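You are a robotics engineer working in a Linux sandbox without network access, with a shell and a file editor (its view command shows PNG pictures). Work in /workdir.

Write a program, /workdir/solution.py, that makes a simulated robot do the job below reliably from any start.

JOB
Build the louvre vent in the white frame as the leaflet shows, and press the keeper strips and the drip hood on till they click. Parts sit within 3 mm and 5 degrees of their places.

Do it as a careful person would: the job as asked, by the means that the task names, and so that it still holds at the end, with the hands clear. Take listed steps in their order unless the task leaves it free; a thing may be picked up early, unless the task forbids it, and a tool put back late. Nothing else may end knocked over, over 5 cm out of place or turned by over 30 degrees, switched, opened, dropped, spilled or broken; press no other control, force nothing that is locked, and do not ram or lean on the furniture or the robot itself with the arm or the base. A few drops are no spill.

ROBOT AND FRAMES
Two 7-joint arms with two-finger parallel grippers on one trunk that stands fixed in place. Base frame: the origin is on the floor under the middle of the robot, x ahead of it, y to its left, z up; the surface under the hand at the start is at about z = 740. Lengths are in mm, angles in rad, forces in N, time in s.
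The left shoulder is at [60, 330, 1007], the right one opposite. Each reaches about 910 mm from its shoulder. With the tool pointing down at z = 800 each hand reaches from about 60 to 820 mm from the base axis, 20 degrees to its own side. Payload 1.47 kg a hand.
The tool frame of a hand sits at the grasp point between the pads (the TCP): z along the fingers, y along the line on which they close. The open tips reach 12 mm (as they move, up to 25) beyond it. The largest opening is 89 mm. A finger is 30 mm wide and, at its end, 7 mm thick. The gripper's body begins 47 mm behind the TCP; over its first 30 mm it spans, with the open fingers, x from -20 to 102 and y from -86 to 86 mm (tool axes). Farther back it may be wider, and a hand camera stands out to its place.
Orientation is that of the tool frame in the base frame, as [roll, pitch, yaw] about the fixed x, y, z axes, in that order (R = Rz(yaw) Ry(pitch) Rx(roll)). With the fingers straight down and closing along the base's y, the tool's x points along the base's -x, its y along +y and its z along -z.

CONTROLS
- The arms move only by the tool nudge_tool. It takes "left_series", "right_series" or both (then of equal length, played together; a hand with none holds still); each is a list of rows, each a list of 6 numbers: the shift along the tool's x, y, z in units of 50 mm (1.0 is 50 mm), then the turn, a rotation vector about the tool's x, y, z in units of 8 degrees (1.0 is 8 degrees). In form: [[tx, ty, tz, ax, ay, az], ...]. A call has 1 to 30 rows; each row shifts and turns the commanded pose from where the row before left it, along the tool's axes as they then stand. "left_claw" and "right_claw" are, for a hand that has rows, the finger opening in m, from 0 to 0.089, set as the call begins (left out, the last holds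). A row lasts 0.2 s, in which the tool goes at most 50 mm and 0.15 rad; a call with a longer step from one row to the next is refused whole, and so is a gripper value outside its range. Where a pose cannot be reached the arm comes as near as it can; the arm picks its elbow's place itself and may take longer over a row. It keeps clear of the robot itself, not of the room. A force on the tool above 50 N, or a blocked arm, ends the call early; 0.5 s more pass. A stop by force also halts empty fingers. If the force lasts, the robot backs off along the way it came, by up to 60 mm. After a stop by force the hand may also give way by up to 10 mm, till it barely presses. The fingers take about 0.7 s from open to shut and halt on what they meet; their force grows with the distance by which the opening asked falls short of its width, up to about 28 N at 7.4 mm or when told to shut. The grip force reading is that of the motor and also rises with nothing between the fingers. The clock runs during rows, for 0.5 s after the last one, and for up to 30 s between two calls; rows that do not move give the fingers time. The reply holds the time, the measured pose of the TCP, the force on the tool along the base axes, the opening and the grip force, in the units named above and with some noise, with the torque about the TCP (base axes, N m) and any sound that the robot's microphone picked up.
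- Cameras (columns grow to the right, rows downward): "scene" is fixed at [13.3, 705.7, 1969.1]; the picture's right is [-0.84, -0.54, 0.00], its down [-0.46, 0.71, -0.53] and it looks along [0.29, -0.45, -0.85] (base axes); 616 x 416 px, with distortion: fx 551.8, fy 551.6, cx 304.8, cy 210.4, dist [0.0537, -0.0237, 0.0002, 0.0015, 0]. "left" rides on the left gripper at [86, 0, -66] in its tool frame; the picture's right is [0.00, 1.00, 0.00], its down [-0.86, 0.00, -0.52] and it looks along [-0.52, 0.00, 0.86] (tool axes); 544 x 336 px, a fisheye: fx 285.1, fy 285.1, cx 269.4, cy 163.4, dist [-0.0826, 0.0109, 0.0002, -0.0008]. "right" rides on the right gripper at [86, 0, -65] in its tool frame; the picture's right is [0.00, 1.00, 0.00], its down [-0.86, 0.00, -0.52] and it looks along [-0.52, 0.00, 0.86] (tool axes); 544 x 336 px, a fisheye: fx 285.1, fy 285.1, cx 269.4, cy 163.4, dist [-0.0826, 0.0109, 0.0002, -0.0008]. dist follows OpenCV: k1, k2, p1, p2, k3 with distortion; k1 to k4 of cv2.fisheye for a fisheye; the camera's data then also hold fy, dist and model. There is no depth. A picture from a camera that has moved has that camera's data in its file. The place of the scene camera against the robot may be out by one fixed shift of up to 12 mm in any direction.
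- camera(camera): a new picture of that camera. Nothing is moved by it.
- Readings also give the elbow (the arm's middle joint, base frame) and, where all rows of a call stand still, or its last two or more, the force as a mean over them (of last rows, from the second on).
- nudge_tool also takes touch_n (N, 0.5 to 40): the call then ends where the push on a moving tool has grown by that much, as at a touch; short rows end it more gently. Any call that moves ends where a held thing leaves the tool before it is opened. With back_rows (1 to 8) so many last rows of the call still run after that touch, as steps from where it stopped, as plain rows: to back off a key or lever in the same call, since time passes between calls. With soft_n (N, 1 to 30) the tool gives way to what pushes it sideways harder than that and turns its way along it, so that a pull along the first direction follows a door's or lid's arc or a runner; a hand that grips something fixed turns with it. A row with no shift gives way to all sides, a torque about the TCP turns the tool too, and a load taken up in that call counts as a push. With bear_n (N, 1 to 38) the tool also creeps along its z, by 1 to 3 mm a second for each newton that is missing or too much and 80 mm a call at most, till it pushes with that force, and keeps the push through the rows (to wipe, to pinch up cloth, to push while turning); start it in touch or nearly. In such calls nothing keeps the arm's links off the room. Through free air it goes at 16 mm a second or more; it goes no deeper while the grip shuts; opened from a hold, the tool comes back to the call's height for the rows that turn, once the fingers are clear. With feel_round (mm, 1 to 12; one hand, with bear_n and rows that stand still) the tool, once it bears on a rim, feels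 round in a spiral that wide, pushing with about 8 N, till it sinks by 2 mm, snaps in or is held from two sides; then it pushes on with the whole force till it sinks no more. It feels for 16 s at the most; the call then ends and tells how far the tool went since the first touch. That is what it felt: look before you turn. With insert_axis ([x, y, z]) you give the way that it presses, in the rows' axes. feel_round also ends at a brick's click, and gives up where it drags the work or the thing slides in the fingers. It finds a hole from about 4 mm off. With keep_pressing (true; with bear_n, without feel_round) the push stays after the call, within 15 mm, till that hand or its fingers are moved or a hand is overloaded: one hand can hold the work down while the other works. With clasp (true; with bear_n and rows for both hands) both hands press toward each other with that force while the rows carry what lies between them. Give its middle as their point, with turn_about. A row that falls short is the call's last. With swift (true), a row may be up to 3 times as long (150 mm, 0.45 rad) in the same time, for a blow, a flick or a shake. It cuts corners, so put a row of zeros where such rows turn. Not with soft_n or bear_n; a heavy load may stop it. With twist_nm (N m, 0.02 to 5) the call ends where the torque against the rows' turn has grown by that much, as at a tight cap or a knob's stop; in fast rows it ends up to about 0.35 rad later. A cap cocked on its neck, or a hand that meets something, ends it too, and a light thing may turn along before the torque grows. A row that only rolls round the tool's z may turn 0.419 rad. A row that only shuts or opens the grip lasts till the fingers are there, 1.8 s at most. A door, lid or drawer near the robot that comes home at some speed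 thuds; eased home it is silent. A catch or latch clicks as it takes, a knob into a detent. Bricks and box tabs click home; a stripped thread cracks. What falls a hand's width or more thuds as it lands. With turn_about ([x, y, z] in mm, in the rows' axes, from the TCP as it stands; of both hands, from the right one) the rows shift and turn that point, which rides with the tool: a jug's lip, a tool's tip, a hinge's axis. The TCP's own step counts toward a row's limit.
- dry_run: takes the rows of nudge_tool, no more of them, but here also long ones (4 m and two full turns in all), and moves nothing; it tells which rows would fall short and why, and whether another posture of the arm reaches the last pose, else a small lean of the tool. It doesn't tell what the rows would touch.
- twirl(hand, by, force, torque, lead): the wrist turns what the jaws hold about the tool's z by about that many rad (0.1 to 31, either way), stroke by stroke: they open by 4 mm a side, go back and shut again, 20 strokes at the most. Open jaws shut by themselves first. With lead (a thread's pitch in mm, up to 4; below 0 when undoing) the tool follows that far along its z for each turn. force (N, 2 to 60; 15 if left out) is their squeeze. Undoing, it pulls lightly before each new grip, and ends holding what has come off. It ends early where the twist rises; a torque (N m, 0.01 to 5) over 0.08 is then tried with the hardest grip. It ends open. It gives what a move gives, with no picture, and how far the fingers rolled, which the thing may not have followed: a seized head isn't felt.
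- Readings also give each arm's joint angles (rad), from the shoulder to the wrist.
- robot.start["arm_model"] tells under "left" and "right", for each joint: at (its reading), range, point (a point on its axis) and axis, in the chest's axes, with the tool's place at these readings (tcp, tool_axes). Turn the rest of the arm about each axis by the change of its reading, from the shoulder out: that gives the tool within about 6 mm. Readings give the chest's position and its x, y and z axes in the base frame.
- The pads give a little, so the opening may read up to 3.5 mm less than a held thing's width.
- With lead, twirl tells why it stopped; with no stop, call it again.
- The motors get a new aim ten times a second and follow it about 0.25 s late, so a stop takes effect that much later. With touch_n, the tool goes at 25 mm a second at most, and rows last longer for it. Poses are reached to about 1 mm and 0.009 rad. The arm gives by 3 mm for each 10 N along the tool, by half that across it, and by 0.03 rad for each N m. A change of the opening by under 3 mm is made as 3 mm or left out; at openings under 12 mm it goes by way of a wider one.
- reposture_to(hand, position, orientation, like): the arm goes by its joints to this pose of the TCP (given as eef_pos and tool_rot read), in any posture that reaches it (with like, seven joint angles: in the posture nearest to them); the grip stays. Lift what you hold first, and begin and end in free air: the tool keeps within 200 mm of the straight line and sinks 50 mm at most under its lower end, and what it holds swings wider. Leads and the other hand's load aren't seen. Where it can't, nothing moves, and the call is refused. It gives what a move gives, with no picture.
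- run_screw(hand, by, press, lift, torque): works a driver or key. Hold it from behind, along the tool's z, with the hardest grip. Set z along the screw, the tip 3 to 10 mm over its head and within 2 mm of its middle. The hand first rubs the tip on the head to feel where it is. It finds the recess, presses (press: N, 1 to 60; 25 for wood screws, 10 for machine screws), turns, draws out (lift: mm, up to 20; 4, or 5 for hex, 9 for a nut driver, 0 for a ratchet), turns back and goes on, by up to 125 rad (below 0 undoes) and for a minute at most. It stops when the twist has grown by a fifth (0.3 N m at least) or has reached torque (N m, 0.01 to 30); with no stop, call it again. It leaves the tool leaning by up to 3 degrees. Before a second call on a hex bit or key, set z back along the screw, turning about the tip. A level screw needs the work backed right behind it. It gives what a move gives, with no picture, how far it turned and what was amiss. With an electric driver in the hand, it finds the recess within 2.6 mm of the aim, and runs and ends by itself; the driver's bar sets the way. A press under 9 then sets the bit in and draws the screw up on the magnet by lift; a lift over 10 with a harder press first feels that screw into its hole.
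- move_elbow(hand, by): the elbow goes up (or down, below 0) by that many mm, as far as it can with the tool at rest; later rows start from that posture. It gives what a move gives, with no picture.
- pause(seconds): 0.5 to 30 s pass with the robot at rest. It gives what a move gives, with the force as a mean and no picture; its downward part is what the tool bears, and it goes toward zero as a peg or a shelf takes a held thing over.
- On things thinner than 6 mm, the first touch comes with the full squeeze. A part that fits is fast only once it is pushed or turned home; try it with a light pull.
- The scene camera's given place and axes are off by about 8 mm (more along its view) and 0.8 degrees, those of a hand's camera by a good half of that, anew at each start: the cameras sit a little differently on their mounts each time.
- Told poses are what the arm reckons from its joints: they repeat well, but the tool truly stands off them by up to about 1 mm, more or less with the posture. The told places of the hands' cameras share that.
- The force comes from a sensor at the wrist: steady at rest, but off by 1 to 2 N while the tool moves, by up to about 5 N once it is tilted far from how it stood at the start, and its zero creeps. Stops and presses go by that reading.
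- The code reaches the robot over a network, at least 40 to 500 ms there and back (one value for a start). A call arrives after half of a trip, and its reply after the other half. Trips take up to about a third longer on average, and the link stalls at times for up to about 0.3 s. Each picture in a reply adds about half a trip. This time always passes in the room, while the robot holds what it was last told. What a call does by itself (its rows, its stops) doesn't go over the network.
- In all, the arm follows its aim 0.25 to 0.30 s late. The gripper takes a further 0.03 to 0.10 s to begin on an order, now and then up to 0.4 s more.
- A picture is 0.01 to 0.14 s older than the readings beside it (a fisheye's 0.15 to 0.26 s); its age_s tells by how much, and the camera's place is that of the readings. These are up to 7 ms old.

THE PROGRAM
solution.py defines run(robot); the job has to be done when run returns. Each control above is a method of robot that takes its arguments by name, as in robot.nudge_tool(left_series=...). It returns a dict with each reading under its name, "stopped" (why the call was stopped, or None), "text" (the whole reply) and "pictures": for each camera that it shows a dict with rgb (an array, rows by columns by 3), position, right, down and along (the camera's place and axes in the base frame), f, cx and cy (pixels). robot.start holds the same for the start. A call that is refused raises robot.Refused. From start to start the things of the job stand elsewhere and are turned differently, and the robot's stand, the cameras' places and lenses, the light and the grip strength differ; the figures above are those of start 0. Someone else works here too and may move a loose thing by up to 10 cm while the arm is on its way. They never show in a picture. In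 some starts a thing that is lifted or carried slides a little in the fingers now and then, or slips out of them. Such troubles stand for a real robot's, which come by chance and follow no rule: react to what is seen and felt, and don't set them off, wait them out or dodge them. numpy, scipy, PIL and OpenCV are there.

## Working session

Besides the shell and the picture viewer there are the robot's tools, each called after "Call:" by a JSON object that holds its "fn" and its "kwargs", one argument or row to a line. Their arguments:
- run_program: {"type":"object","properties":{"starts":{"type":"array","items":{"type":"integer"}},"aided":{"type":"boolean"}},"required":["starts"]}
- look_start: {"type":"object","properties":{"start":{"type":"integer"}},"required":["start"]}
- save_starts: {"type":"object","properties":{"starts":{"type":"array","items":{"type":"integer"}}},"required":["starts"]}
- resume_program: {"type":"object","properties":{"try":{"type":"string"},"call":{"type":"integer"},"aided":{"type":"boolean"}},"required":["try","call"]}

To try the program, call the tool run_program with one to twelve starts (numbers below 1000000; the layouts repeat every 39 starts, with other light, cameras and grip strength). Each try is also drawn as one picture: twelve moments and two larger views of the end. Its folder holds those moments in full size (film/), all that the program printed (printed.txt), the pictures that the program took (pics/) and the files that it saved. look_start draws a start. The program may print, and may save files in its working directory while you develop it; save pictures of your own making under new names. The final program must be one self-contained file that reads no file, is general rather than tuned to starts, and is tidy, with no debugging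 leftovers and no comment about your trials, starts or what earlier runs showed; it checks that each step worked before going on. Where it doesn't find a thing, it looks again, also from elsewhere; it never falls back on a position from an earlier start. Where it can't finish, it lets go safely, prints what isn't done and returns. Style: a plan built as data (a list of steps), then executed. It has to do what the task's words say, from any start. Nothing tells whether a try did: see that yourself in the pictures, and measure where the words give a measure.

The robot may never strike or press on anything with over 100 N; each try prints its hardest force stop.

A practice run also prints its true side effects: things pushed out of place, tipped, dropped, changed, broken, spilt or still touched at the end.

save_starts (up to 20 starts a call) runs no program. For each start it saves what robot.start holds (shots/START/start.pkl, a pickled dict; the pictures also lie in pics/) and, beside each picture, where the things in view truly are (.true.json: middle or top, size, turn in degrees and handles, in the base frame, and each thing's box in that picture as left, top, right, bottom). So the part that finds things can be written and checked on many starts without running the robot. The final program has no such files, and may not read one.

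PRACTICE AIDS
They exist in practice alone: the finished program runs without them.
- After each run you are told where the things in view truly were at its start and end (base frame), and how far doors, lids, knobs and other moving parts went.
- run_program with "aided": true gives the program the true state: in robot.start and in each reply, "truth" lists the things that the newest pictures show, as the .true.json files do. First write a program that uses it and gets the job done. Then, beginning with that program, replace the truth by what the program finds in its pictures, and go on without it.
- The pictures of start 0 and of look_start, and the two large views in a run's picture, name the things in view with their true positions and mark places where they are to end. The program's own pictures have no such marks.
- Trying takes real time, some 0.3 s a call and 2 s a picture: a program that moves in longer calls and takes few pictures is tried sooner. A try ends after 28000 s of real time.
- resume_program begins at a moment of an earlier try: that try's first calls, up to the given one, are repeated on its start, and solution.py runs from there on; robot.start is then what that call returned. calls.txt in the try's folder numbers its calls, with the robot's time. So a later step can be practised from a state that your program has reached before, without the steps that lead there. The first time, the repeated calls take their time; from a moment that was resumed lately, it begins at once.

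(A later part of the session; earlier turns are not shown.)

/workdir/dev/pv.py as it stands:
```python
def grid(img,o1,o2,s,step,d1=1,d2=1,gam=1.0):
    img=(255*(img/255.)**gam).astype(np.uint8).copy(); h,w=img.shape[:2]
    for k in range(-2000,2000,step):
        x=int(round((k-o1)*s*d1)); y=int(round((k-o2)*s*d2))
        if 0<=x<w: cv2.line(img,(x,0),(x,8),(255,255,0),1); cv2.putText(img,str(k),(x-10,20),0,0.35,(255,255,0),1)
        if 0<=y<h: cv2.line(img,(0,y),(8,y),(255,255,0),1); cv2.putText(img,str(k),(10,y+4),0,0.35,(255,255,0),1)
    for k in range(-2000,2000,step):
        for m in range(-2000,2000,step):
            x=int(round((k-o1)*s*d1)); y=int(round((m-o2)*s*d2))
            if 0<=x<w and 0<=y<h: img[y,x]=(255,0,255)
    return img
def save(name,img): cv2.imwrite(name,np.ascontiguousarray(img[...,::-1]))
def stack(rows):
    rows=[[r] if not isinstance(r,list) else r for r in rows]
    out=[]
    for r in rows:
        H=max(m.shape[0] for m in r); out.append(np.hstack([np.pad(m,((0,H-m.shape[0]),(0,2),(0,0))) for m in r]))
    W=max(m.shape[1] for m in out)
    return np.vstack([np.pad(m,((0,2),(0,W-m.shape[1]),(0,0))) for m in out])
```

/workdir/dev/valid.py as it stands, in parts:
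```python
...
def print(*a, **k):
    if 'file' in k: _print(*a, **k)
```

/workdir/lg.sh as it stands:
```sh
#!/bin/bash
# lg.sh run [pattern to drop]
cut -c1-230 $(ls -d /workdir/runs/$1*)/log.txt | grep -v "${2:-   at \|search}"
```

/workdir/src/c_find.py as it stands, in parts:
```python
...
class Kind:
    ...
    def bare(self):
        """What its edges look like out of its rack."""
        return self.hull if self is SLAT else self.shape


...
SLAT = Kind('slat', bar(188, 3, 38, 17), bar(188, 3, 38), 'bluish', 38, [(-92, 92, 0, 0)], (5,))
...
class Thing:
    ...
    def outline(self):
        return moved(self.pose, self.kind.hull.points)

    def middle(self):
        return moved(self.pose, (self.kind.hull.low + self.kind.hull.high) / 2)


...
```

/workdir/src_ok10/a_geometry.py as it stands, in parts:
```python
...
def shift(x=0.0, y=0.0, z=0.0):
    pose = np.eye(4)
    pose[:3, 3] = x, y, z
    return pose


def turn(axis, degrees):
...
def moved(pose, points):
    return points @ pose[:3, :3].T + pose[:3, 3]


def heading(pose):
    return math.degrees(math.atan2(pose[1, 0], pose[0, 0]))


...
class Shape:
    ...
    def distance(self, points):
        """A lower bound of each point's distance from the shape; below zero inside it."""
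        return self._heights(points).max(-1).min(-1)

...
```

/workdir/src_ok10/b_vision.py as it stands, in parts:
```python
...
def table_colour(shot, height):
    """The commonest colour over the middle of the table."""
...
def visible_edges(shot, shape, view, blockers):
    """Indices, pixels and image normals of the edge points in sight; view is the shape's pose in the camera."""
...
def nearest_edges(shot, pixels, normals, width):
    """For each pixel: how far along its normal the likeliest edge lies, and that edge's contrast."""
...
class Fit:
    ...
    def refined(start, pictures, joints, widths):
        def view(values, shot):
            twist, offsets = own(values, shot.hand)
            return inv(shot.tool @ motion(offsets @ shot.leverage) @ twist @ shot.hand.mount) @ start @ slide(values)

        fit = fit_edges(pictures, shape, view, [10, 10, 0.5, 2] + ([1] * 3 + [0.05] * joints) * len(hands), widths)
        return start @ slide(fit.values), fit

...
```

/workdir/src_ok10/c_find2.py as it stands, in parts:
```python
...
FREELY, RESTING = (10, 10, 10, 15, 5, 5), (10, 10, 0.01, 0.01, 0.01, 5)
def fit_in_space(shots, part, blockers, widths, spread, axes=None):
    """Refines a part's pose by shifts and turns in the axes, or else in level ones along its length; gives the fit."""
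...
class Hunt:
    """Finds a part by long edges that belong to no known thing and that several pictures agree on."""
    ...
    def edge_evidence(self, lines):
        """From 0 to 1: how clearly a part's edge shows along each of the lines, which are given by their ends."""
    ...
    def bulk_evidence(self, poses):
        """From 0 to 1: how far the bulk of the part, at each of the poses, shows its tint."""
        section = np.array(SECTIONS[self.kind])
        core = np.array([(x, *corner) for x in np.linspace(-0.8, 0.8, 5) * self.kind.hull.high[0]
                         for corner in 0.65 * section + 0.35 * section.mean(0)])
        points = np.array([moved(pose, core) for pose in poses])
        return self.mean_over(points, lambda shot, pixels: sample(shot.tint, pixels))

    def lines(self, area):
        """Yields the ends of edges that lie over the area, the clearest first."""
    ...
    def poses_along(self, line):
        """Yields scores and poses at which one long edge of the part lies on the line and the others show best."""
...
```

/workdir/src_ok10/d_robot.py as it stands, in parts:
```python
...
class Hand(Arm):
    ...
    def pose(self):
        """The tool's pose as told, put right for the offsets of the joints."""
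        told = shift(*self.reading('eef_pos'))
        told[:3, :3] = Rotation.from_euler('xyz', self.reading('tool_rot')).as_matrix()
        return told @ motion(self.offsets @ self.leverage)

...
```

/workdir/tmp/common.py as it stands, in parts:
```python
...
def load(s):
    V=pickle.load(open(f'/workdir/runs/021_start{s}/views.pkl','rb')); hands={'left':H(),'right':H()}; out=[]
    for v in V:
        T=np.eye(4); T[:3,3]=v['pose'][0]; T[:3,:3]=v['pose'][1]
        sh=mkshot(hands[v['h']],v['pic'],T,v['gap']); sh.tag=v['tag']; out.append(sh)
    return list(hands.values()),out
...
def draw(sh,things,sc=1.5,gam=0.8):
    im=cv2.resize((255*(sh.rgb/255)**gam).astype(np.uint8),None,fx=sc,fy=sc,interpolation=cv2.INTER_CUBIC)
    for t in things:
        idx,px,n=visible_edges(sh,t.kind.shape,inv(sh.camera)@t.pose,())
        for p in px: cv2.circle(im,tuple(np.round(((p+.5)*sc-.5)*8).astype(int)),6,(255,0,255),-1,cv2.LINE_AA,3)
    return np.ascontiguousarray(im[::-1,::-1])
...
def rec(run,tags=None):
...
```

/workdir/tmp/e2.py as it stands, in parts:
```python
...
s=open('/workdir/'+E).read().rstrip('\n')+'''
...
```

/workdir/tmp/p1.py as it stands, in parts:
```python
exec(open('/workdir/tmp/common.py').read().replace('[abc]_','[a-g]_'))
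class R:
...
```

```bash
cd /workdir; ./lg.sh 069_start16 | grep -n -A22 "DROP slat" | head -120; sed -n 1,60p src/a_geometry.py
```

```text
34:228 DROP slat h -8
35-229    TROUBLE in attempt dropped
36-230 == slide slat 1 into its slots t 419.2
37-247   hunt 4s [168, 162, 161, 123, 115, 86]
38-247  find_again True slat [707.7  83.5 798.1] tilt 82 pitch -0 astray True merit 2.00  true [700.0, 84.0, 779.0] tilt 37
39-247  near seat? False [ 6.62 -1.15 18.47]
40-247  plan (688.9 83.5 795.6|-90.0) left grasp(-55 -12 19|lean -0 -90|yaw 180) w38 HANDOVER grasp(0 0 43|lean 0 -0|yaw -0) 4.9s
41-255    TROUBLE in pick_up the slat is stuck
42-255 == slide slat 1 into its slots t 471.3
43-272   hunt 4s [90, 88, 72, 59]
44-289   hunt 3s [77, 77, 51]
45-305   hunt 4s [79]
46-305  find_again True slat [699.9  78.4 782.4] tilt 36 pitch 0 astray True merit 2.00  true [701.0, 84.0, 779.0] tilt 37
47-305  near seat? True [-1.19 -6.19  2.75]
48-310   stroke 0 N short -0.1 [ 0.  0. 38.]
49-310 == slide slat 2 into its slots t 564.3
50-310  plan (511.7 354.9 745.2|89.9) left grasp(0 0 43|lean 0 -0|yaw -0) w3 lean 0 0.7s
51-315  confirm slat True [-0.48 -0.41  0.    0.  ] sup [0.61 0.58 0.87 0.46 0.47 0.64 0.66] 0.89 106
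52-317     other posture [-0.12  0.04  0.07  2.23 -0.    0.87  1.52] [ 0.11  0.04 -0.17  2.23  0.01  0.87  1.51]
53-323  picked gap 2.8 grip 25.0
54-330  lead_in -> None [-0.07  0.18  0.44] F [-0.8  0.5 -0.1]
55-338   stroke 0 N short -0.2 [ 0.  0. 38.]
56-338 == slide slat 3 into its slots t 613.8
--
60:357 DROP slat h 4
61-358    TROUBLE in attempt dropped
62-359 == slide slat 3 into its slots t 643.8
63-376   hunt 4s [249, 249, 249, 249, 184, 184]
64-376  find_again True slat [612.2  87.6 802.1] tilt 95 pitch 0 astray True merit 2.00  true [612.0, 87.0, 802.0] tilt 90
65-376  near seat? False [-34.87   2.99  22.45]
66-376  plan (593.3 87.6 803.9|-90.0) left grasp(-55 -12 19|lean -0 -90|yaw 180) w38 HANDOVER grasp(0 0 43|lean 0 -0|yaw -0) 5.0s
67-384  picked gap 37.6 grip 28.0
68-392  sight_load [0.53 3.16 0.93 4.55 0.25 0.21] sup [0.37 0.66]  true [518.0, 1.0, 996.0] tilt 122 slat [517.9  -0.3 995.5] tilt 58 pitch 33
69-396    both hold: F [-2.7  0.4  2.4] [ 0.2 -0.8 -1.4] M [-0.18 -0.37 -0.31] [ 0.07  0.03 -0.08] gaps 2.8 37.6
70-398  handed over gap 2.8 load [-0.34  0.    0.01  0.    0.16  0.  ]
71-406  lead_in -> None [ 0.67 -0.11  0.27] F [-0.4  0.7 -0.3]
72-414   stroke 0 N short -0.6 [ 0.  0. 38.]
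73-414 == slide slat 4 into its slots t 745.2
74-414  plan (541.7 355.0 745.2|89.9) left grasp(0 0 43|lean 0 -0|yaw -0) w3 lean 0 0.7s
75-420  confirm slat True [-0.42 -0.05  0.   -0.  ] sup [0.95 0.51 0.55 0.47 0.49 0.55 0.56] 0.97 106
76-428  picked gap 2.8 grip 25.4
77-429     other posture [ 0.33  0.05 -0.12  2.05 -0.39  0.81  0.52] [ 0.22  0.05 -0.    2.05 -0.39  0.82  0.52]
78-435  lead_in -> None [-0.51  0.51 -0.01] F [-1.1  0.5 -0.5]
79-443   stroke 0 N short -0.0 [ 0.  0. 38.]
80-443 == slide slat 5 into its slots t 795.1
81-443  plan (601.4 354.7 745.2|89.7) left grasp(0 0 43|lean 0 -0|yaw -0) w3 lean 0 0.6s
82-448  confirm slat True [-0.42 -0.46  0.    0.  ] sup [0.9  0.6  0.52 0.48 0.46 0.63 0.65] 0.89 106
--
92:489 DROP slat h -8
93-490    TROUBLE in attempt dropped
94-491 == slide slat 6 into its slots t 870.7
95-506     other posture [ 0.57 -0.04  0.01  2.28 -0.14  0.77 -2.46] [ 0.29 -0.05  0.29  2.28 -0.11  0.76 -2.48]
96-508   hunt 4s [148, 117, 117, 115, 110, 86]
97-508  find_again True slat [566.7  42.1 778.6] tilt 34 pitch -0 astray True merit 2.00  true [566.0, 86.0, 779.0] tilt 37
98-508  near seat? False [  0.58 -42.52  -1.04]
99-508  plan (577.3 42.0 762.9|89.9) right grasp(0 0 48|lean 0 -0|yaw -0) w3 lean 0 0.8s
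100-517  picked gap 2.8 grip 25.2
101-525  lead_in -> None [1.03 0.04 8.93] F [0.1 1.4 1.9]
102-533   stroke 0 N short 2.5 [ 0.  0. 38.]
103-533 == start the last slat in its slots by the near wall and let it slide home t 942.0
104-533  plan (662.0 354.9 745.2|89.9) left grasp(0 0 48|lean -0 -0|yaw 180) w3 lean 0 0.6s
105-538  confirm slat True [-0.23  0.21  0.    0.  ] sup [0.73 0.56 0.5  0.46 0.52 0.5  0.71] 0.86 106
106-546  picked gap 2.8 grip 25.0
107-552  lead_in -> None [ 0.14 -0.51  0.26] F [-0.7  0.2 -0.7]
108-560   stroke 0 N short -1.0 [ 0.    0.96 39.72]
109-560 == press a keeper strip onto the left comb t 989.4
110-560  plan (721.3 397.9 740.2|87.5) left grasp(0 0 28|lean -0 -0|yaw 180) w19 lean 0 1.1s
111-565  confirm keeper strip True [ 2.05  0.88  0.   -0.  ] sup [0.65 0.55 0.65 0.54 0.35 0.51 0.65] 0.96 173
112-573  picked gap 18.8 grip 27.6
113-580  lead_in -> -89.9892623170996 [ 0.41  0.79 13.16] F [ 0.  -0.3  1. ]
114-588  lead_in -> -120.00459999886164 [-0.25  0.63 12.86] F [0.3 0.3 0.8]
"""Builds the louvre vent: screen, two combs, seven slats, two keeper strips, drip hood.

Lengths are in mm, forces in N and angles in degrees, except for the joints (rad).
A pose is a 4 x 4 matrix. A thing's own axes have x along its length and z up from its foot.
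"""
import contextlib
import copy
import functools
import itertools
import math
import re
from dataclasses import dataclass, replace

import cv2
import numpy as np
from numpy.linalg import inv, norm
from scipy.spatial.distance import cdist
from scipy.spatial.transform import Rotation

TABLE_HEIGHT = 740.0


# ---------------------------------------------------------------- poses

def shift(x=0.0, y=0.0, z=0.0):
    pose = np.eye(4)
    pose[:3, 3] = x, y, z
    return pose


def turn(axis, degrees):
    i, j = {'x': (1, 2), 'y': (2, 0), 'z': (0, 1)}[axis]
    pose = np.eye(4)
    pose[i, i] = pose[j, j] = math.cos(math.radians(degrees))
    pose[j, i] = math.sin(math.radians(degrees))
    pose[i, j] = -pose[j, i]
    return pose


def turn_about(axis, degrees, point):
    return shift(*point) @ turn(axis, degrees) @ inv(shift(*point))


def motion(six):
    """The pose made of a shift and a rotation vector."""
    pose = shift(*six[:3])
    pose[:3, :3] = Rotation.from_rotvec(np.radians(six[3:])).as_matrix()
    return pose


def difference(start, end):
    """The shift and the rotation vector that lead from start to end, in the axes of start."""
    step = inv(start) @ end
    return np.r_[step[:3, 3], np.degrees(Rotation.from_matrix(step[:3, :3]).as_rotvec())]


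def between(start, end, stride, degrees):
    """Poses from start to end, both included, so many mm and degrees apart at the most."""
    way = difference(start, end)
    count = max(1, math.ceil(norm(way[:3]) / stride), math.ceil(norm(way[3:]) / degrees))
```

```bash
cd /workdir; ./lg.sh 069_start13 | grep -n "DROP\|==\|find_again\|near seat\|TROUBLE\|stroke\|hunt" | sed -n 1,110p
```

```text
4: 85 == lay the insect screen into the frame t 165.6
11:112   stroke 0 N short 0.3 [ 0. -0. 17.]
12:112 == stand a comb along the left wall t 236.7
18:145   stroke 0 N short 0.3 [ 2.  -0.  46.9]
19:145 == stand a comb along the right wall t 293.7
25:178   stroke 0 N short 0.3 [ 2.   0.  46.9]
26:178 == slide slat 1 into its slots t 346.6
32:196 DROP slat h -20
33:197    TROUBLE in attempt dropped
34:198 == slide slat 1 into its slots t 381.0
35:216   hunt 4s [108, 105, 98, 79, 75, 72]
36:231   hunt 4s [129, 122, 117, 64, 60, 60]
38:248   hunt 3s [76, 73, 63, 59]
39:248  find_again True slat [600.3 -43.6 780.1] tilt 34 pitch 0 astray True merit 2.00  true [600.0, -65.0, 779.0] tilt 37
40:248  near seat? True [-0.27 21.81  0.92]
41:253   stroke 0 N short 0.1 [ 0.  0. 38.]
42:253 == slide slat 2 into its slots t 489.1
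47:280   stroke 0 N short 0.2 [ 0.  0. 38.]
48:280 == slide slat 3 into its slots t 536.9
54:297 DROP slat h 0
55:298    TROUBLE in attempt dropped
56:299 == slide slat 3 into its slots t 567.4
57:316   hunt 3s [188, 187, 186, 186, 186, 185]
58:316  find_again True slat [513.4 -66.8 800.2] tilt 90 pitch 0 astray True merit 2.00  true [514.0, -66.0, 802.0] tilt 90
59:316  near seat? False [-33.16  -1.48  21.01]
66:356   stroke 0 N short 0.3 [ 0.  0. 38.]
67:356 == slide slat 4 into its slots t 677.2
72:383   stroke 0 N short 0.2 [ 0.  0. 38.]
73:383 == slide slat 5 into its slots t 724.4
78:401 DROP slat h 4
79:402    TROUBLE in attempt dropped
80:403 == slide slat 5 into its slots t 756.9
82:421   hunt 3s [192, 192, 192, 192, 192, 192]
83:421  find_again True slat [457.2 -66.  800.2] tilt 90 pitch -0 astray True merit 2.00  true [457.0, -65.0, 802.0] tilt 90
84:421  near seat? False [-35.35  -0.71  21.03]
91:461   stroke 0 N short 0.3 [ 0.  0. 38.]
92:461 == slide slat 6 into its slots t 866.0
97:488   stroke 0 N short 0.1 [ 0.  0. 38.]
98:488 == start the last slat in its slots by the near wall and let it slide home t 913.0
102:505 DROP slat h 0
103:506    TROUBLE in attempt dropped
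104:507 == start the last slat in its slots by the near wall and let it slide home t 943.4
107:525   hunt 3s []
109:542   hunt 3s []
110:558   hunt 3s []
111:558  find_again False slat [394.2 -65.4 841.4] tilt 35 pitch -0 astray True merit 2.00  true [466.0, -65.0, 779.0] tilt 37
112:563   stroke 0 N short -10.0 [ 0.    0.96 39.72]
113:563    TROUBLE in attempt the slat has been lost
114:563 == start the last slat in its slots by the near wall and let it slide home t 1049.3
115:580   hunt 4s [132, 129, 125, 89, 88, 87]
116:595   hunt 3s []
117:610   hunt 4s []
118:610  find_again True slat [547.2 -95.3 782.1] tilt 31 pitch 2 astray True merit 2.00  true [547.0, -66.0, 779.0] tilt 143
122:633   stroke 0 N short -1.3 [ 0.    0.96 39.72]
123:633 == press a keeper strip onto the left comb t 1183.9
139:740    TROUBLE in build_in the keeper strip does not go in
140:745 == press a keeper strip onto the left comb t 1353.9
142:762   hunt 7s [470, 470, 470, 470, 467, 388]
143:762  find_again True keeper strip [681.9 141.1 745.9] tilt 0 pitch -0 astray False merit 2.00  true [682.0, 141.0, 746.0] tilt 0
159:866    TROUBLE in build_in the keeper strip does not go in
160:872 == press a keeper strip onto the left comb t 1552.0
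162:889   hunt 7s [448, 448, 448, 448, 448, 378]
163:889  find_again True keeper strip [682.1 140.7 745.9] tilt 0 pitch -0 astray False merit 2.00  true [682.0, 141.0, 746.0] tilt 0
178:987    TROUBLE in build_in the keeper strip does not go in
179:993 == press a keeper strip onto the left comb t 1746.4
181:1010   hunt 7s [498, 498, 498, 498, 498, 420]
182:1010  find_again True keeper strip [681.9 140.8 745.9] tilt 0 pitch -0 astray False merit 2.00  true [682.0, 141.0, 746.0] tilt 0
198:1113    TROUBLE in build_in the keeper strip does not go in
199:1118 == press a keeper strip onto the left comb t 1943.9
201:1135   hunt 7s [468, 468, 467, 467, 467, 411]
202:1135  find_again True keeper strip [682.  139.9 745.9] tilt 0 pitch -0 astray False merit 2.00  true [682.0, 140.0, 746.0] tilt 0
218:1238    TROUBLE in build_in the keeper strip does not go in
219:1243 == press a keeper strip onto the left comb t 2134.4
221:1260   hunt 6s [517, 516, 516, 516, 516, 399]
222:1260  find_again True keeper strip [682.3 139.1 745.9] tilt 0 pitch -0 astray False merit 2.00  true [682.0, 139.0, 746.0] tilt 0
238:1364    TROUBLE in build_in the keeper strip does not go in
239:1371 == press a keeper strip onto the left comb t 2329.7
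241:1388   hunt 6s [444, 444, 444, 444, 444, 382]
242:1388  find_again True keeper strip [682.6 139.  745.9] tilt 0 pitch -0 astray False merit 2.00  true [682.0, 139.0, 746.0] tilt 0
257:1486    TROUBLE in build_in the keeper strip does not go in
258:1491 == press a keeper strip onto the left comb t 2513.2
260:1508   hunt 7s [409, 409, 409, 409, 409, 351]
261:1508  find_again True keeper strip [682.4 138.6 745.9] tilt 0 pitch 0 astray False merit 2.00  true [683.0, 139.0, 746.0] tilt 0
277:1609    TROUBLE in build_in the keeper strip does not go in
```

```bash
cd /workdir; ./lg.sh 069_start13 "zzz" | sed -n 1,14p | cut -c1-200; ls runs/069_start13 | head; ls tmp | head -100; ls dev
```

```text
 15     other posture [ 0.19  0.08 -0.28  1.64 -0.07  1.68  2.79] [ 0.05  0.09 -0.13  1.64 -0.08  1.68  2.8 ]
 26 search frame 8 1.5s 0.70(513.7 -69.2 740.0|-0.5) 0.17(510.1 -137.4 740.0|-4.7)
 64 calibrate (515.9 -65.3 739.7|-0.1) sup [0.43 0.85 0.85 0.85 0.85 0.83 0.92] [ 0.21 -0.1  -0.06 -0.01 -0.08 -0.06 -0.  ] [-0.01  0.03  0.01  0.01 -0.   -0.02  0.  ] 23s
 64 search leaflet 20 4.3s 0.68(778.8 -20.2 739.7|-87.8) 0.25(617.0 258.6 739.7|98.9)
 85 edge -199.0
 85 search screen 26 3.0s 0.80(483.3 -484.7 739.7|57.5) 0.21(522.0 -476.1 739.7|147.5)
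 85 search comb 26 7.4s 0.60(480.9 -226.6 743.7|-0.1) 0.57(481.0 -278.7 743.7|-0.1) 0.25(427.0 -226.4 743.7|0.0)
 85 search keeper strip 26 1.7s 0.82(681.8 140.9 739.7|99.9) 0.81(610.4 206.7 739.7|99.0) 0.20(911.7 672.0 739.7|25.7)
 85 search drip hood 26 2.9s 0.63(756.8 -356.9 739.7|114.6) 0.30(770.5 -350.8 739.7|-65.5)
 85 search slat 26 5.6s 0.87(440.8 205.0 744.7|90.0) 0.85(410.9 205.1 744.7|89.9) 0.83(470.9 204.8 744.7|90.0) 0.78(530.9 204.9 744.7|89.9) 0.73(500.9 204.9 744.7|90.0) 0.73(380.6 205.9 744.7|90.0) 0.
 85 == lay the insect screen into the frame t 165.6
 85  plan (483.3 -484.7 739.7|57.5) right grasp(0 0 30|lean -0 -0|yaw -90) w4 lean 0 0.1s
 86     other posture [-0.35  0.06 -0.    2.25  0.    0.83 -1.35] [-0.24  0.06 -0.11  2.25  0.01  0.83 -1.36]
 88  confirm screen True [ 0.31 -0.17  0.    0.  ] sup [0.84 0.72 0.84 0.72 0.72 0.84 0.5 ] 0.83 398
calls.txt
film
film.png
log.txt
pics
printed.txt
rec.pkl
solution.py
a.png
a.py
b.png
c.png
c1.py
c2.py
c3.py
c4.py
c5.py
c6.py
c7.py
cal.pkl
cal_037_start41.pkl
cal_037_start44.pkl
cal_037_start56.pkl
cal_037_start71.pkl
cal_040_start110.pkl
cal_040_start43.pkl
cal_040_start45.pkl
cal_040_start47.pkl
cal_040_start51.pkl
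cal_040_start54.pkl
cal_040_start58.pkl
cal_040_start66.pkl
cal_040_start73.pkl
cal_040_start77.pkl
cal_040_start80.pkl
cal_041_start110.pkl
cal_041_start43.pkl
cal_041_start51.pkl
cal_041_start54.pkl
cal_041_start80.pkl
cl.py
clean_055.py
common.py
dr.py
e.py
e1.py
e2.py
e3.py
e4.py
e5.py
e6.py
e7.py
ed.py
f1.pkl
f1.py
f2.pkl
f2.py
f3.pkl
f3.py
f4.pkl
f4.py
f5.py
f6.py
f7.py
fall_21.0.pkl
fall_21.1.pkl
fall_21.2.pkl
fall_21.3.pkl
fall_21.4.pkl
fall_21.5.pkl
fall_21.6.pkl
fall_21.7.pkl
fall_21.8.pkl
fall_22.0.pkl
fall_22.1.pkl
fall_22.2.pkl
fall_22.3.pkl
fall_22.4.pkl
fall_22.5.pkl
fall_22.6.pkl
fall_22.7.pkl
fall_22.8.pkl
fall_26.0.pkl
fall_26.1.pkl
fall_26.2.pkl
fall_26.3.pkl
fall_26.4.pkl
fall_26.5.pkl
fall_26.6.pkl
fall_26.7.pkl
fall_3.0.pkl
fall_3.1.pkl
fall_3.2.pkl
fall_3.3.pkl
fall_3.4.pkl
fall_3.5.pkl
fall_3.6.pkl
fall_3.7.pkl
fall_3.8.pkl
fall_4.0.pkl
fall_4.1.pkl
fall_4.2.pkl
fall_4.3.pkl
fall_4.4.pkl
fall_4.5.pkl
fall_9.0.pkl
fall_9.1.pkl
fall_9.2.pkl
all0.py
arm0.py
crop.py
dbg.py
dropin.py
drops.py
e1.py
e10.py
e11.py
e12.py
e13.py
e2.py
e3.py
e4.py
e5.py
e6.py
e7.py
e8.py
e9.py
err.py
falls.py
fit0.py
hood.py
hood2.py
kin0.py
lib0.py
mont.py
only.py
push1.py
pv.py
show.py
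slidex.py
valid.py
vis0.py
```

```bash
cd /workdir; cat tmp/common.py | head -80; cat > tmp/q1.py <<'E'
import pickle, numpy as np
from PIL import Image
R=pickle.load(open('/workdir/runs/069_start13/rec.pkl','rb'))
S=[r for r in R if 507<r['n']<=525]
print([(r['n'],r['side'],r['tag']) for r in S])
im=[r['pic']['rgb'] for r in S][:6]
while len(im)<6: im.append(im[0]*0)
Image.fromarray(np.vstack([np.hstack(im[:3]),np.hstack(im[3:])])).save('/workdir/tmp/q1.png')
E
python3 tmp/q1.py
```

```text
import pickle,glob,time,sys,os
for f in sorted(glob.glob('/workdir/src/[abc]_*.py')): exec(compile(open(f).read(),f,'exec'))
exec(open('/workdir/dev/pv.py').read())
np.set_printoptions(precision=2,suppress=True,linewidth=170)
lay=pickle.load(open('/workdir/tmp/lay.pkl','rb'))
M0=np.eye(4); M0[:3,:3]=np.array([[0,1,0],[-0.8566,0,-0.5159],[-0.5159,0,0.8566]]).T; M0[:3,3]=86.5,0,-66.4
def mkshot(h,pic,T,gap,lev=None):
    h.pose,h.gap,h.leverage=T,gap,lev; return Shot(h,pic)
class H:
    def __init__(s): s.mount=M0.copy(); s.calibrated=False
def load(s):
    V=pickle.load(open(f'/workdir/runs/021_start{s}/views.pkl','rb')); hands={'left':H(),'right':H()}; out=[]
    for v in V:
        T=np.eye(4); T[:3,3]=v['pose'][0]; T[:3,:3]=v['pose'][1]
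        sh=mkshot(hands[v['h']],v['pic'],T,v['gap']); sh.tag=v['tag']; out.append(sh)
    return list(hands.values()),out
def true_frame(s):
    S=[t['centre'] for t in lay[s%39] if t['name']=='louvre slat']; return shift(np.median([s[0] for s in S])+44,np.median([s[1] for s in S])-270,740)
STARTS=(0,4,7,9,15,18,22,26,29,30,32,38)
def truth(s,kind):
    nm={'screen':'insect screen','comb':'black slat comb','slat':'louvre slat','keeper strip':'white keeper strip','drip hood':'drip hood','leaflet':'leaflet'}
    if kind is FRAME: return [true_frame(s)@shift(1)]
    T=lay[s%39]
    if kind is LEAFLET: T=[t for t in pickle.load(open(f'/workdir/runs/021_start{s}/things.pkl','rb')) if t['name']=='leaflet' and -200<t['centre'][1]<400]
    out=[]
    for t in T:
        if t['name']==nm[kind.name]:
            P=shift(*t['centre'][:2],t['foot_top_z'][0])@turn('z',t['yaw']+(90 if kind in(SCREEN,COMB,KEEPER) else 0))
            out.append(P@shift(0,-96.5) if kind is LEAFLET else P)
    return out
def err(s,kind,P):
    best=None
    for T in truth(s,kind):
        for f in ((0,180) if kind in (SCREEN,SLAT,KEEPER) else (0,)):
            d=difference(T@turn('z',f),P)[[0,1,2,5]]
            if best is None or norm(d)<norm(best): best=d
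    return best if best is not None else np.full(4,999.)
def calibrated(s):
    cal=pickle.load(open('/workdir/tmp/cal.pkl','rb')); hands,shots=load(s)
    for h,m in zip(hands,cal[s][1]): h.mount=m
    return hands,shots,cal[s][0]
AREA=(240,1080,-640,700)
def draw(sh,things,sc=1.5,gam=0.8):
    im=cv2.resize((255*(sh.rgb/255)**gam).astype(np.uint8),None,fx=sc,fy=sc,interpolation=cv2.INTER_CUBIC)
    for t in things:
        idx,px,n=visible_edges(sh,t.kind.shape,inv(sh.camera)@t.pose,())
        for p in px: cv2.circle(im,tuple(np.round(((p+.5)*sc-.5)*8).astype(int)),6,(255,0,255),-1,cv2.LINE_AA,3)
    return np.ascontiguousarray(im[::-1,::-1])
KINDS={k.name:k for k in (FRAME,LEAFLET,SCREEN,COMB,SLAT,KEEPER,HOOD)}
def rec(run,tags=None):
    out=[]
    for r in pickle.load(open(glob.glob(f'/workdir/runs/{int(run):03d}_*/rec.pkl')[0] if str(run).isdigit() else f'/workdir/runs/{run}/rec.pkl','rb')):
        if tags and r['tag'] not in tags: continue
        h=H(); h.mount=r['mount']; h.calibrated=r['cal']; h.side=r['side']
        sh=mkshot(h,r['pic'],r['tool'],r['gap'],r.get('leverage')); sh.tag=r['tag']; sh.joints=r.get('joints'); sh.n=r['n']; sh.gap=r['gap']
        sh.load=r['load'] and Thing(KINDS[r['load'][0]],r['load'][1]); sh.focus=r['focus'] and Thing(KINDS[r['focus'][0]],r['focus'][1])
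        sh.fixed=[Thing(KINDS[n],p) for n,p in r['fixed']]; sh.loose=[Thing(KINDS[n],p) for n,p in r['loose']]
        out.append(sh)
    return out
[(513, 'right', 'find_again'), (516, 'right', 'find_again'), (519, 'right', 'find_again'), (522, 'right', 'find_again'), (525, 'right', 'find_again')]
```

View /workdir/tmp/q1.png

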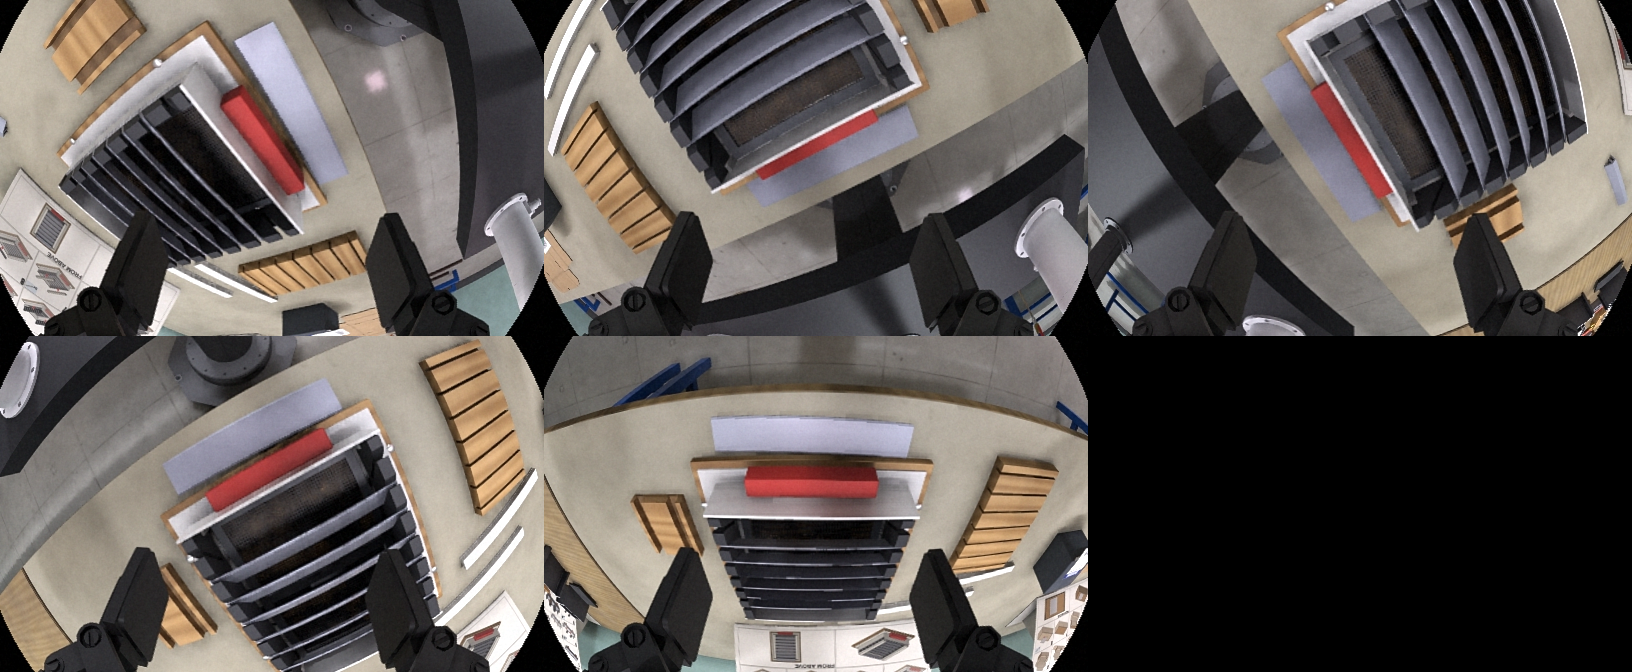

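```bash
cd /workdir; cat > tmp/q2.py <<'E'
exec(open('/workdir/tmp/common.py').read())
S=[s for s in rec('069_start13') if 507<s.n<=525]
others=S[0].fixed+[t for t in S[0].loose if t.kind is not SLAT]
h=Hunt(SLAT,S,739.7,others,[])
area=np.array([317,624,-295,165.])
L=list(itertools.islice(h.lines(area),20))
for l in L: print(l.ravel(), h.edge_evidence(l[None]))
seeds=[seed for line in L for seed in h.poses_along(line)]
seeds=sorted(seeds,key=lambda s:-s[0])[:24]
for sc,p in seeds[:10]:
    t=h.refined(p,FREELY); print('%.2f'%sc,Thing(SLAT,p).middle(),'->',t.middle(),t.pose[2,2].round(2),t.merit)
P=shift(359,-65,741.2)@turn('z',90)@turn('x',90)@shift(0,0,-19)
t=Thing(SLAT,P); print(t.middle())
f=fit_in_space(h.shots,t,h.blockers,(3,1.5),FREELY); print(t.middle(),f.support,f.count,h.bulk_evidence([t.pose]))
t=h.refined(P,RESTING); print(t.middle(),t.merit)
print([ (o.kind.name,(o.kind.shape.distance(moved(inv(o.pose), t.outline())) < -1.5).mean()) for o in others])
print([table_colour(s,739.7) for s in S])
print(S[4].rgb[100,260],S[4].rgb[70,260])
E
python3 tmp/q2.py; grep -n "def table_colour" -A14 src/b_vision.py; grep -n "def frame_shape" -A22 src/a_geometry.py
```

```text
[ 534.54 -155.02  758.5   534.37    8.85  759.1 ] [0.84]
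[ 477.87 -151.94  762.81  478.02   11.56  761.78] [0.79]
[ 533.75   34.21  759.77  531.21 -133.26  761.78] [0.76]
[ 504.77 -150.14  764.72  504.9    20.54  765.56] [0.74]
[ 563.17 -141.95  757.02  562.18   -1.06  759.23] [0.77]
[ 477.02 -148.13  768.31  477.3    11.64  766.49] [0.72]
[ 541.37   42.4   752.41  535.33 -131.97  757.8 ] [0.7]
[ 534.55 -155.03  758.48  530.6     9.13  768.94] [0.69]
[ 476.62 -146.35  770.86  476.18   11.77  773.68] [0.69]
[ 372.74 -161.32  742.03  378.57   26.23  742.86] [0.64]
[ 532.75 -170.26  761.    531.47  -13.57  766.97] [0.67]
[ 530.99 -148.56  767.78  529.16    9.24  772.72] [0.66]
[ 476.61 -129.07  819.69  476.83    4.75  820.12] [0.69]
[ 512.58 -155.98  749.48  507.62   22.07  760.27] [0.63]
[ 372.77 -159.68  746.21  378.58   26.38  742.34] [0.62]
[ 602.89 -114.99  738.53  602.07  -10.81  739.64] [0.72]
[505.7  -73.12 758.09 505.39   9.45 761.53] [0.77]
[560.22 -47.99 761.81 560.09  20.09 762.16] [0.8]
[ 558.54 -135.99  766.36  558.13   -0.5   767.4 ] [0.65]
[ 476.04 -143.72  774.65  475.27   11.88  779.6 ] [0.61]
0.58 [525.44 -73.15 775.52] -> [525.93 -64.96 768.29] 0.92 0
0.56 [467.5  -70.08 778.17] -> [465.49 -79.86 780.1 ] 0.83 39.13852805870799
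0.54 [491.8  -64.86 778.96] -> [492.58 -31.47 780.33] 0.83 32.2569806006861
0.54 [544.07 -71.7  761.97] -> [549.19 -91.35 759.23] 0.28 24.051457845933783
0.53 [466.26 -68.05 782.96] -> [464.47 -68.87 779.07] 0.79 0
0.53 [592.04 -63.15 754.96] -> [593.66 -63.14 756.54] 0.83 0
0.52 [515.74 -73.12 762.1 ] -> [512.42 -75.49 768.31] -0.19 0
0.52 [521.11 -31.32 748.92] -> [520.48  46.24 755.3 ] 0.49 0
0.51 [545.95 -71.48 749.11] -> [543.03 -71.49 754.74] 0.52 0
0.51 [523.47 -49.19 777.5 ] -> [519.17   0.59 781.13] 0.82 0
[359.  -65.  741.2]
[357.56 -65.4  738.9 ] 0.6280618 613 [0.9]
[356.45 -64.99 741.2 ] 0.0
[('frame', np.float64(0.0)), ('leaflet', np.float64(0.0)), ('screen', np.float64(0.0)), ('comb', np.float64(0.0)), ('comb', np.float64(0.0)), ('slat', np.float64(0.0)), ('slat', np.float64(0.0)), ('slat', np.float64(0.0)), ('slat', np.float64(0.0)), ('slat', np.float64(0.0)), ('slat', np.float64(0.0)), ('keeper strip', np.float64(0.0)), ('keeper strip', np.float64(0.0)), ('drip hood', np.float64(0.0))]
[array([184.99, 175.8 , 160.85], dtype=float32), array([177.79, 168.76, 155.15], dtype=float32), array([194.46, 185.86, 169.94], dtype=float32), array([199.72, 189.67, 175.06], dtype=float32), array([197.27, 188.06, 172.03], dtype=float32)]
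[187. 184. 206.] [181. 174. 158.]
54:def table_colour(shot, height):
55-    """The commonest colour over the middle of the table."""
56-    grid = np.stack(np.meshgrid(np.arange(380, 900, 14.0), np.arange(-300, 700, 14.0), [height]), -1)[:, :, 0]
57-    pixels = shot.project(grid)
58-    colours = sample(shot.rgb, pixels)[shot.shows(pixels)] + 4
59-    if len(colours) < 20:
60-        return np.median(shot.rgb.reshape(-1, 3), 0)
61-    colours = colours[::1 + len(colours) // 600]
62-    tone = np.c_[np.log(colours).mean(1) / 0.1, np.log(colours[:, 0] / colours[:, 2]) / 0.04]
63-    alike = norm(tone[:, None] - tone, axis=2) < 1
64-    return np.median(colours[alike[alike.sum(1).argmax()]], 0)
65-
66-
67-# ---------------------------------------------------------------- fitting a shape to edges
68-
157:def frame_shape():
158-    parts = [box(-135, 135, -122.8, 122.8, 0, 9.5), box(-130.8, -110, -59.7, 59.7, FLOOR, 34.7)]
159-    for s in (1, -1):
160-        parts += [box(s * 95.2, s * 127, -114.9, 114.9, 9.5, FLOOR),
161-                  box(-95.2, 95.2, s * 69.1, s * 114.9, 9.5, FLOOR),
162-                  box(s * 107.1, s * 110.1, -98, 98, FLOOR, END_WALL),
163-                  box(-107.1, 107.1, s * 95.1, s * 98, FLOOR, SIDE_WALL)]
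164-    return Shape(parts, 7)
165-
166-
167-def screen_shape():
168-    parts = [box(-5, 5, -68, 68, 0, 5), box(-1.5, 1.5, -20, 20, 5, 17), box(-96, 96, -68, 68, 0, 3)]
169-    for s in (1, -1):
170-        parts += [box(s * 96, s * 106, -78, 78, 0, 5), box(-96, 96, s * 68, s * 78, 0, 5)]
171-    return Shape(parts)
172-
173-
174-def comb_shape():
175-    lean = math.radians(SLOT_LEAN - 1)
176-    across, up = np.array([math.cos(lean), math.sin(lean)]), np.array([-math.sin(lean), math.cos(lean)])
177-    parts = [box(-106.5, 106.5, -6, 6, 0, 10.5)]
178-    for k in range(SLOT_COUNT + 1):
179-        tooth = np.array([(-106.5, 10.5), (106.5, 10.5), (106.5, COMB_HEIGHT), (-106.5, COMB_HEIGHT)])
```

```bash
cd /workdir; sed -n 67,160p src/b_vision.py; ls tmp/*.py | tr '\n' ' '; ls tmp/*.pkl | wc -l
```

```text
# ---------------------------------------------------------------- fitting a shape to edges

def visible_edges(shot, shape, view, blockers):
    """Indices, pixels and image normals of the edge points in sight; view is the shape's pose in the camera."""
    pixels = shot.pixels(moved(view, shape.points))
    along = shot.pixels(moved(view, shape.points + shape.tangents)) - pixels
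    index = np.flatnonzero(shot.shows(pixels) & (norm(along, axis=1) > 0.15))
    index = index[~shape.hides(shape.points[index], inv(view)[:3, 3])]
    for thing in blockers:
        to_thing = inv(thing.pose) @ shot.camera
        index = index[~thing.kind.hull.hides(moved(to_thing @ view, shape.points[index]), to_thing[:3, 3])]
    return index, pixels[index], unit(along[index, ::-1] * [-1, 1])


def nearest_edges(shot, pixels, normals, width):
    """For each pixel: how far along its normal the likeliest edge lies, and that edge's contrast."""
    steps = np.arange(-int(2.5 * width) - 3, int(2.5 * width) + 3.1, 0.5)
    line = pixels[:, None] + normals[:, None] * steps[:, None]
    sideways = normals[:, None, ::-1] * [-1, 1]
    profile = sum(sample(shot.rgb, line + k * sideways, cv2.INTER_CUBIC) for k in (-1.5, -0.5, 0.5, 1.5)) / 4
    light = np.maximum(profile, 0) ** 2.2
    slope = norm(light[:, 4:] - light[:, :-4] + light[:, 3:-1] - light[:, 1:-3], axis=2)
    slope /= 11.4 * np.maximum(profile.mean((1, 2)), 20)[:, None] ** 1.2
    before, here, after, steps = slope[:, :-2], slope[:, 1:-1], slope[:, 2:], steps[3:-3]
    merit = (here >= before) * (here > after) * np.sqrt(here) * np.exp(-0.5 * (steps / width) ** 2)
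    best = np.arange(len(pixels)), merit.argmax(1)
    bend = np.minimum(before[best] - 2 * here[best] + after[best], -1e-6)
    offsets = steps[best[1]] + 0.5 * np.clip(0.5 * (before[best] - after[best]) / bend, -1, 1)
    return offsets, here[best] * (merit[best] > 0) * (abs(offsets) < 2.5 * width)


def unambiguous(pixels, normals, offsets, reach):
    """Rules out matches that could as well belong to a neighbouring edge of the shape."""
    across = normals @ pixels.T - (normals * pixels).sum(1)[:, None]
    tangents = normals[:, ::-1] * [-1, 1]
    beside = abs(tangents @ pixels.T - (tangents * pixels).sum(1)[:, None]) < reach[:, None]
    rivals = beside & (abs(normals @ normals.T) > 0.9) & (abs(across) > 0.25)
    return ~(rivals & ((abs(across - offsets[:, None]) < abs(offsets)[:, None]) | (abs(across) < 1.5))).any(1)


@dataclass
class Fit:
    values: np.ndarray
    doubt: np.ndarray
    support: float
    count: int


def fit_edges(shots, shape, view, spread, widths, blockers=()):
    """Finds the values for which view(values, shot), the shape's pose in the camera, fits the pictures' edges.

    spread tells how far from zero each value is expected, widths how far (px) each round searches.
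    """
    spread = np.array(spread, float)
    values, probes = np.zeros(len(spread)), np.eye(len(spread)) * 0.01
    for width in widths:
        slopes, misses, weights, found, count = [np.zeros((0, len(spread)))], [[]], [[]], 0, 0
        for shot in shots:
            pose = view(values, shot)
            index, pixels, normals = visible_edges(shot, shape, pose, blockers)
            if len(index) == 0:
                continue
            points = shape.points[index]
            offsets, contrast = nearest_edges(shot, pixels, normals, width)
            found += ((abs(offsets) < 1) * np.minimum(contrast / 6, 1)).sum()
            count += len(index)
            reach = 0.6 * shape.spacing * shot.focal[0] / norm(moved(pose, points), axis=1)
            used = (contrast > 2) & unambiguous(pixels, normals, offsets, reach)
            shifts = np.array([shot.pixels(moved(view(values + probe, shot), points)) - pixels for probe in probes])
            slopes.append((shifts * normals).sum(2).T[used] / 0.01)
            misses.append(offsets[used])
            weights.append(np.minimum(contrast[used] / 10, 1) ** 2)
        slopes, misses, weights = np.vstack(slopes), np.concatenate(misses), np.concatenate(weights)
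        step = np.zeros(len(spread))
        for scale in np.array([3, 2, 1.5, 1, 1, 1]) * max(0.3, width / 3):
            weighted = slopes.T * weights / (1 + ((misses - slopes @ step) / scale) ** 2)
            stiffness = weighted @ slopes + np.diag(0.25 / spread ** 2)
            step = np.linalg.solve(stiffness, weighted @ misses - 0.25 * values / spread ** 2)
        values = values + step
    return Fit(values, 0.5 * np.sqrt(np.diag(inv(stiffness))), found / max(count, 1), count)


def slide(values):
    return shift(*values[:3]) @ turn('z', values[3])


def fit_on_plane(shots, shape, pose, blockers, widths=(3, 1.5, 1, 0.7), spread=(20, 20, 0.01, 8)):
    """Refines the place and heading of a shape; gives the pose, at the height it had, and the fit."""
    fit = fit_edges(shots, shape, lambda values, shot: inv(shot.camera) @ pose @ slide(values),
                    spread, widths, blockers)
    return pose @ slide(fit.values * [1, 1, 0, 1]), fit


def slid_along(shots, shape, pose, blockers, reach=60):
tmp/a.py tmp/c1.py tmp/c2.py tmp/c3.py tmp/c4.py tmp/c5.py tmp/c6.py tmp/c7.py tmp/cl.py tmp/clean_055.py tmp/common.py tmp/dr.py tmp/e.py tmp/e1.py tmp/e2.py tmp/e3.py tmp/e4.py tmp/e5.py tmp/e6.py tmp/e7.py tmp/ed.py tmp/f1.py tmp/f2.py tmp/f3.py tmp/f4.py tmp/f5.py tmp/f6.py tmp/f7.py tmp/h1.py tmp/h2.py tmp/hm.py tmp/i1.py tmp/i2.py tmp/i3.py tmp/i4.py tmp/k.py tmp/k1.py tmp/k2.py tmp/k3.py tmp/k5.py tmp/lst.py tmp/mklay.py tmp/nf.py tmp/p1.py tmp/p2.py tmp/p3.py tmp/p4.py tmp/p5.py tmp/q.py tmp/q1.py tmp/q2.py tmp/q3.py tmp/q4.py tmp/recal.py tmp/seq.py tmp/sl.py tmp/stat.py tmp/t1.py tmp/t2.py tmp/t3.py tmp/t4.py tmp/t5.py tmp/t6.py tmp/t7.py tmp/tc.py tmp/v.py tmp/v1.py tmp/v2.py tmp/v3.py tmp/v4.py tmp/v5.py tmp/v6.py tmp/w1.py tmp/x.py 77
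```

```bash
cd /workdir; cat tmp/h2.py; cat tmp/hm.py | head -60; cat > tmp/r1.py <<'E'
exec(open('/workdir/tmp/common.py').read())
from PIL import Image
S=[s for s in rec('069_start13') if 507<s.n<=525]
others=S[0].fixed+[t for t in S[0].loose if t.kind is not SLAT]
h=Hunt(SLAT,S,739.7,others,[])
for x in (355,357,359):
  for yaw in (88,90):
    P=shift(x,-65,741.2)@turn('z',yaw)@turn('x',90)@shift(0,0,-19)
    t=Thing(SLAT,P)
    fit_in_space(h.shots,t,h.blockers,(3,1.5),RESTING)
    f=fit_in_space(h.shots,t,h.blockers,(2,1,.7),RESTING); print(t.middle(),heading(t.pose),f.support,f.count)
for s in h.shots:
    idx,px,n=visible_edges(s,SLAT.bare,inv(s.camera)@t.pose,h.blockers)
    o,c=nearest_edges(s,px,n,.7)
    pts=SLAT.bare.points[idx]; long=abs(SLAT.bare.tangents[idx,0])>.9
    for y in (-1.5,1.5):
        for z in (0,38):
            m=long&(abs(pts[:,1]-y)<.1)&(abs(pts[:,2]-z)<.1)
            if m.any(): print(' ',y,z,m.sum(),'off %.2f c %.1f'%(np.median(o[m]),np.median(c[m])),end=';')
    print()
Image.fromarray(draw(S[4],[Thing(Kind('',SLAT.bare,SLAT.bare,'',0,[]),t.pose)],3)).save('tmp/q1.png')
E
python3 tmp/r1.py
```

```text
__name__='x'; exec(open('tmp/q2.py').read())
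ims=[]
def zoom(sh,p,things,r=21,sc=7):
    im=draw(sh,things,sc,0.7); c=(np.array(sh.rgb.shape[1::-1])-0.5-sh.project(p))*sc
    return cv2.getRectSubPix(im,(2*r*sc,2*r*sc),tuple(map(float,c)))
H_=[]
for nm in ('3.7','4.5','21.7','9.5','22.7'):
    k,shots,area,others,racks,tr=case(nm); u=tr[0]; mid=(k.hull.low+k.hull.high)/2; R=[]
    for yaw in range(0,360,4):
      for sg in (1,):
        P=shift(*u['centre'])@turn('z',yaw)@turn('x',{90:90,139:-141,0:0}[u['tilt']])@inv(shift(*mid)); P=shift(z=740-moved(P,k.hull.points)[:,2].min())@P
        R.append((line_evidence(shots,moved(P,np.array([[(-74,*c),(74,*c)] for c in SECTIONS[k]])),740).mean(),yaw,P))
    R.sort(key=lambda r:-r[0]); F=[]
    for _,yaw,P in R[:8]:
        f=fit_edges(shots,k.shape,lambda v,s:inv(s.camera)@shift(*P[:3,3])@slide(v)@inv(shift(*P[:3,3]))@P,(5,5,.01,5),(4,2,1,.7)); F.append((f.support,f.count,shift(*P[:3,3])@slide(f.values)@inv(shift(*P[:3,3]))@P))
    su,n,P=max(F,key=lambda f:f[0]); print(nm,u,'%.2f'%su,n,perr(Thing(k,P),tr)); H_.append((shots,P))
    V=sorted([(unit(s.camera[:3,3]-moved(P,np.array([74.*e,0,7])))@P[:3,0]*e,i,e) for i,s in enumerate(shots) for e in (1,-1) if s.shows(s.project(moved(P,np.array([74.*e,0,7]))))],reverse=True)
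    for _,i,e in V[:2]:
        for th in ([],[Thing(k,P)]): ims.append(label(zoom(shots[i],moved(P,np.array([70.*e,0,7])),th),nm))
sheet(ims,4)
import re,glob,sys,numpy as np
rows={}
for f in sorted(sum([glob.glob(f'/workdir/runs/{r}_*/log.txt') for r in sys.argv[1:]],[])):
    m=None
    for l in open(f):
        if ' hunt ' in l: m=eval(l[l.index('['):])
        if 'find_again' in l and 'true' in l and m is not None:
            k=re.search(r'find_again (\w+) (\w+)',l); p=np.array(re.search(r'\[(.*?)\]',l)[1].split(),float); t=np.array(eval(re.search(r'true (\[.*?\])',l)[1]))
            if k[1]=='True' and m: rows.setdefault((k[2],bool(np.linalg.norm(p-t)<5)),[]).append((m[0],round(float(np.linalg.norm(p-t)))) if np.linalg.norm(p-t)>=5 else m[0])
            m=None
for k in sorted(rows): print(k,sorted(rows[k]))
[356.45 -64.99 741.2 ] 88.0880616189853 0.5455914 672
[356.45 -64.99 741.2 ] 88.08797312246179 0.5456176 672
[356.45 -64.99 741.2 ] 88.08816034618715 0.5453415 672
[356.45 -64.99 741.2 ] 88.08761913801249 0.54536027 672
[357.57 -65.01 741.2 ] 87.18664135422041 0.6218947 616
[356.45 -64.99 741.2 ] 88.08794546472812 0.54533815 672
  -1.5 0 47 off 0.08 c 3.2;  1.5 0 47 off -1.19 c 3.2;  1.5 38 44 off 0.10 c 46.4;
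  -1.5 38 8 off 0.81 c 17.7;  1.5 0 47 off 1.30 c 0.9;  1.5 38 8 off -1.90 c 0.0;
  -1.5 38 19 off -0.12 c 10.2;  1.5 0 47 off -1.72 c 0.0;  1.5 38 26 off -0.57 c 10.2;
  -1.5 38 47 off -0.06 c 30.3;  1.5 0 47 off -1.79 c 0.0;  1.5 38 47 off 0.11 c 30.0;
  -1.5 0 47 off 1.43 c 2.2;  1.5 0 47 off -0.57 c 10.7;  1.5 38 38 off -0.59 c 45.1;
```

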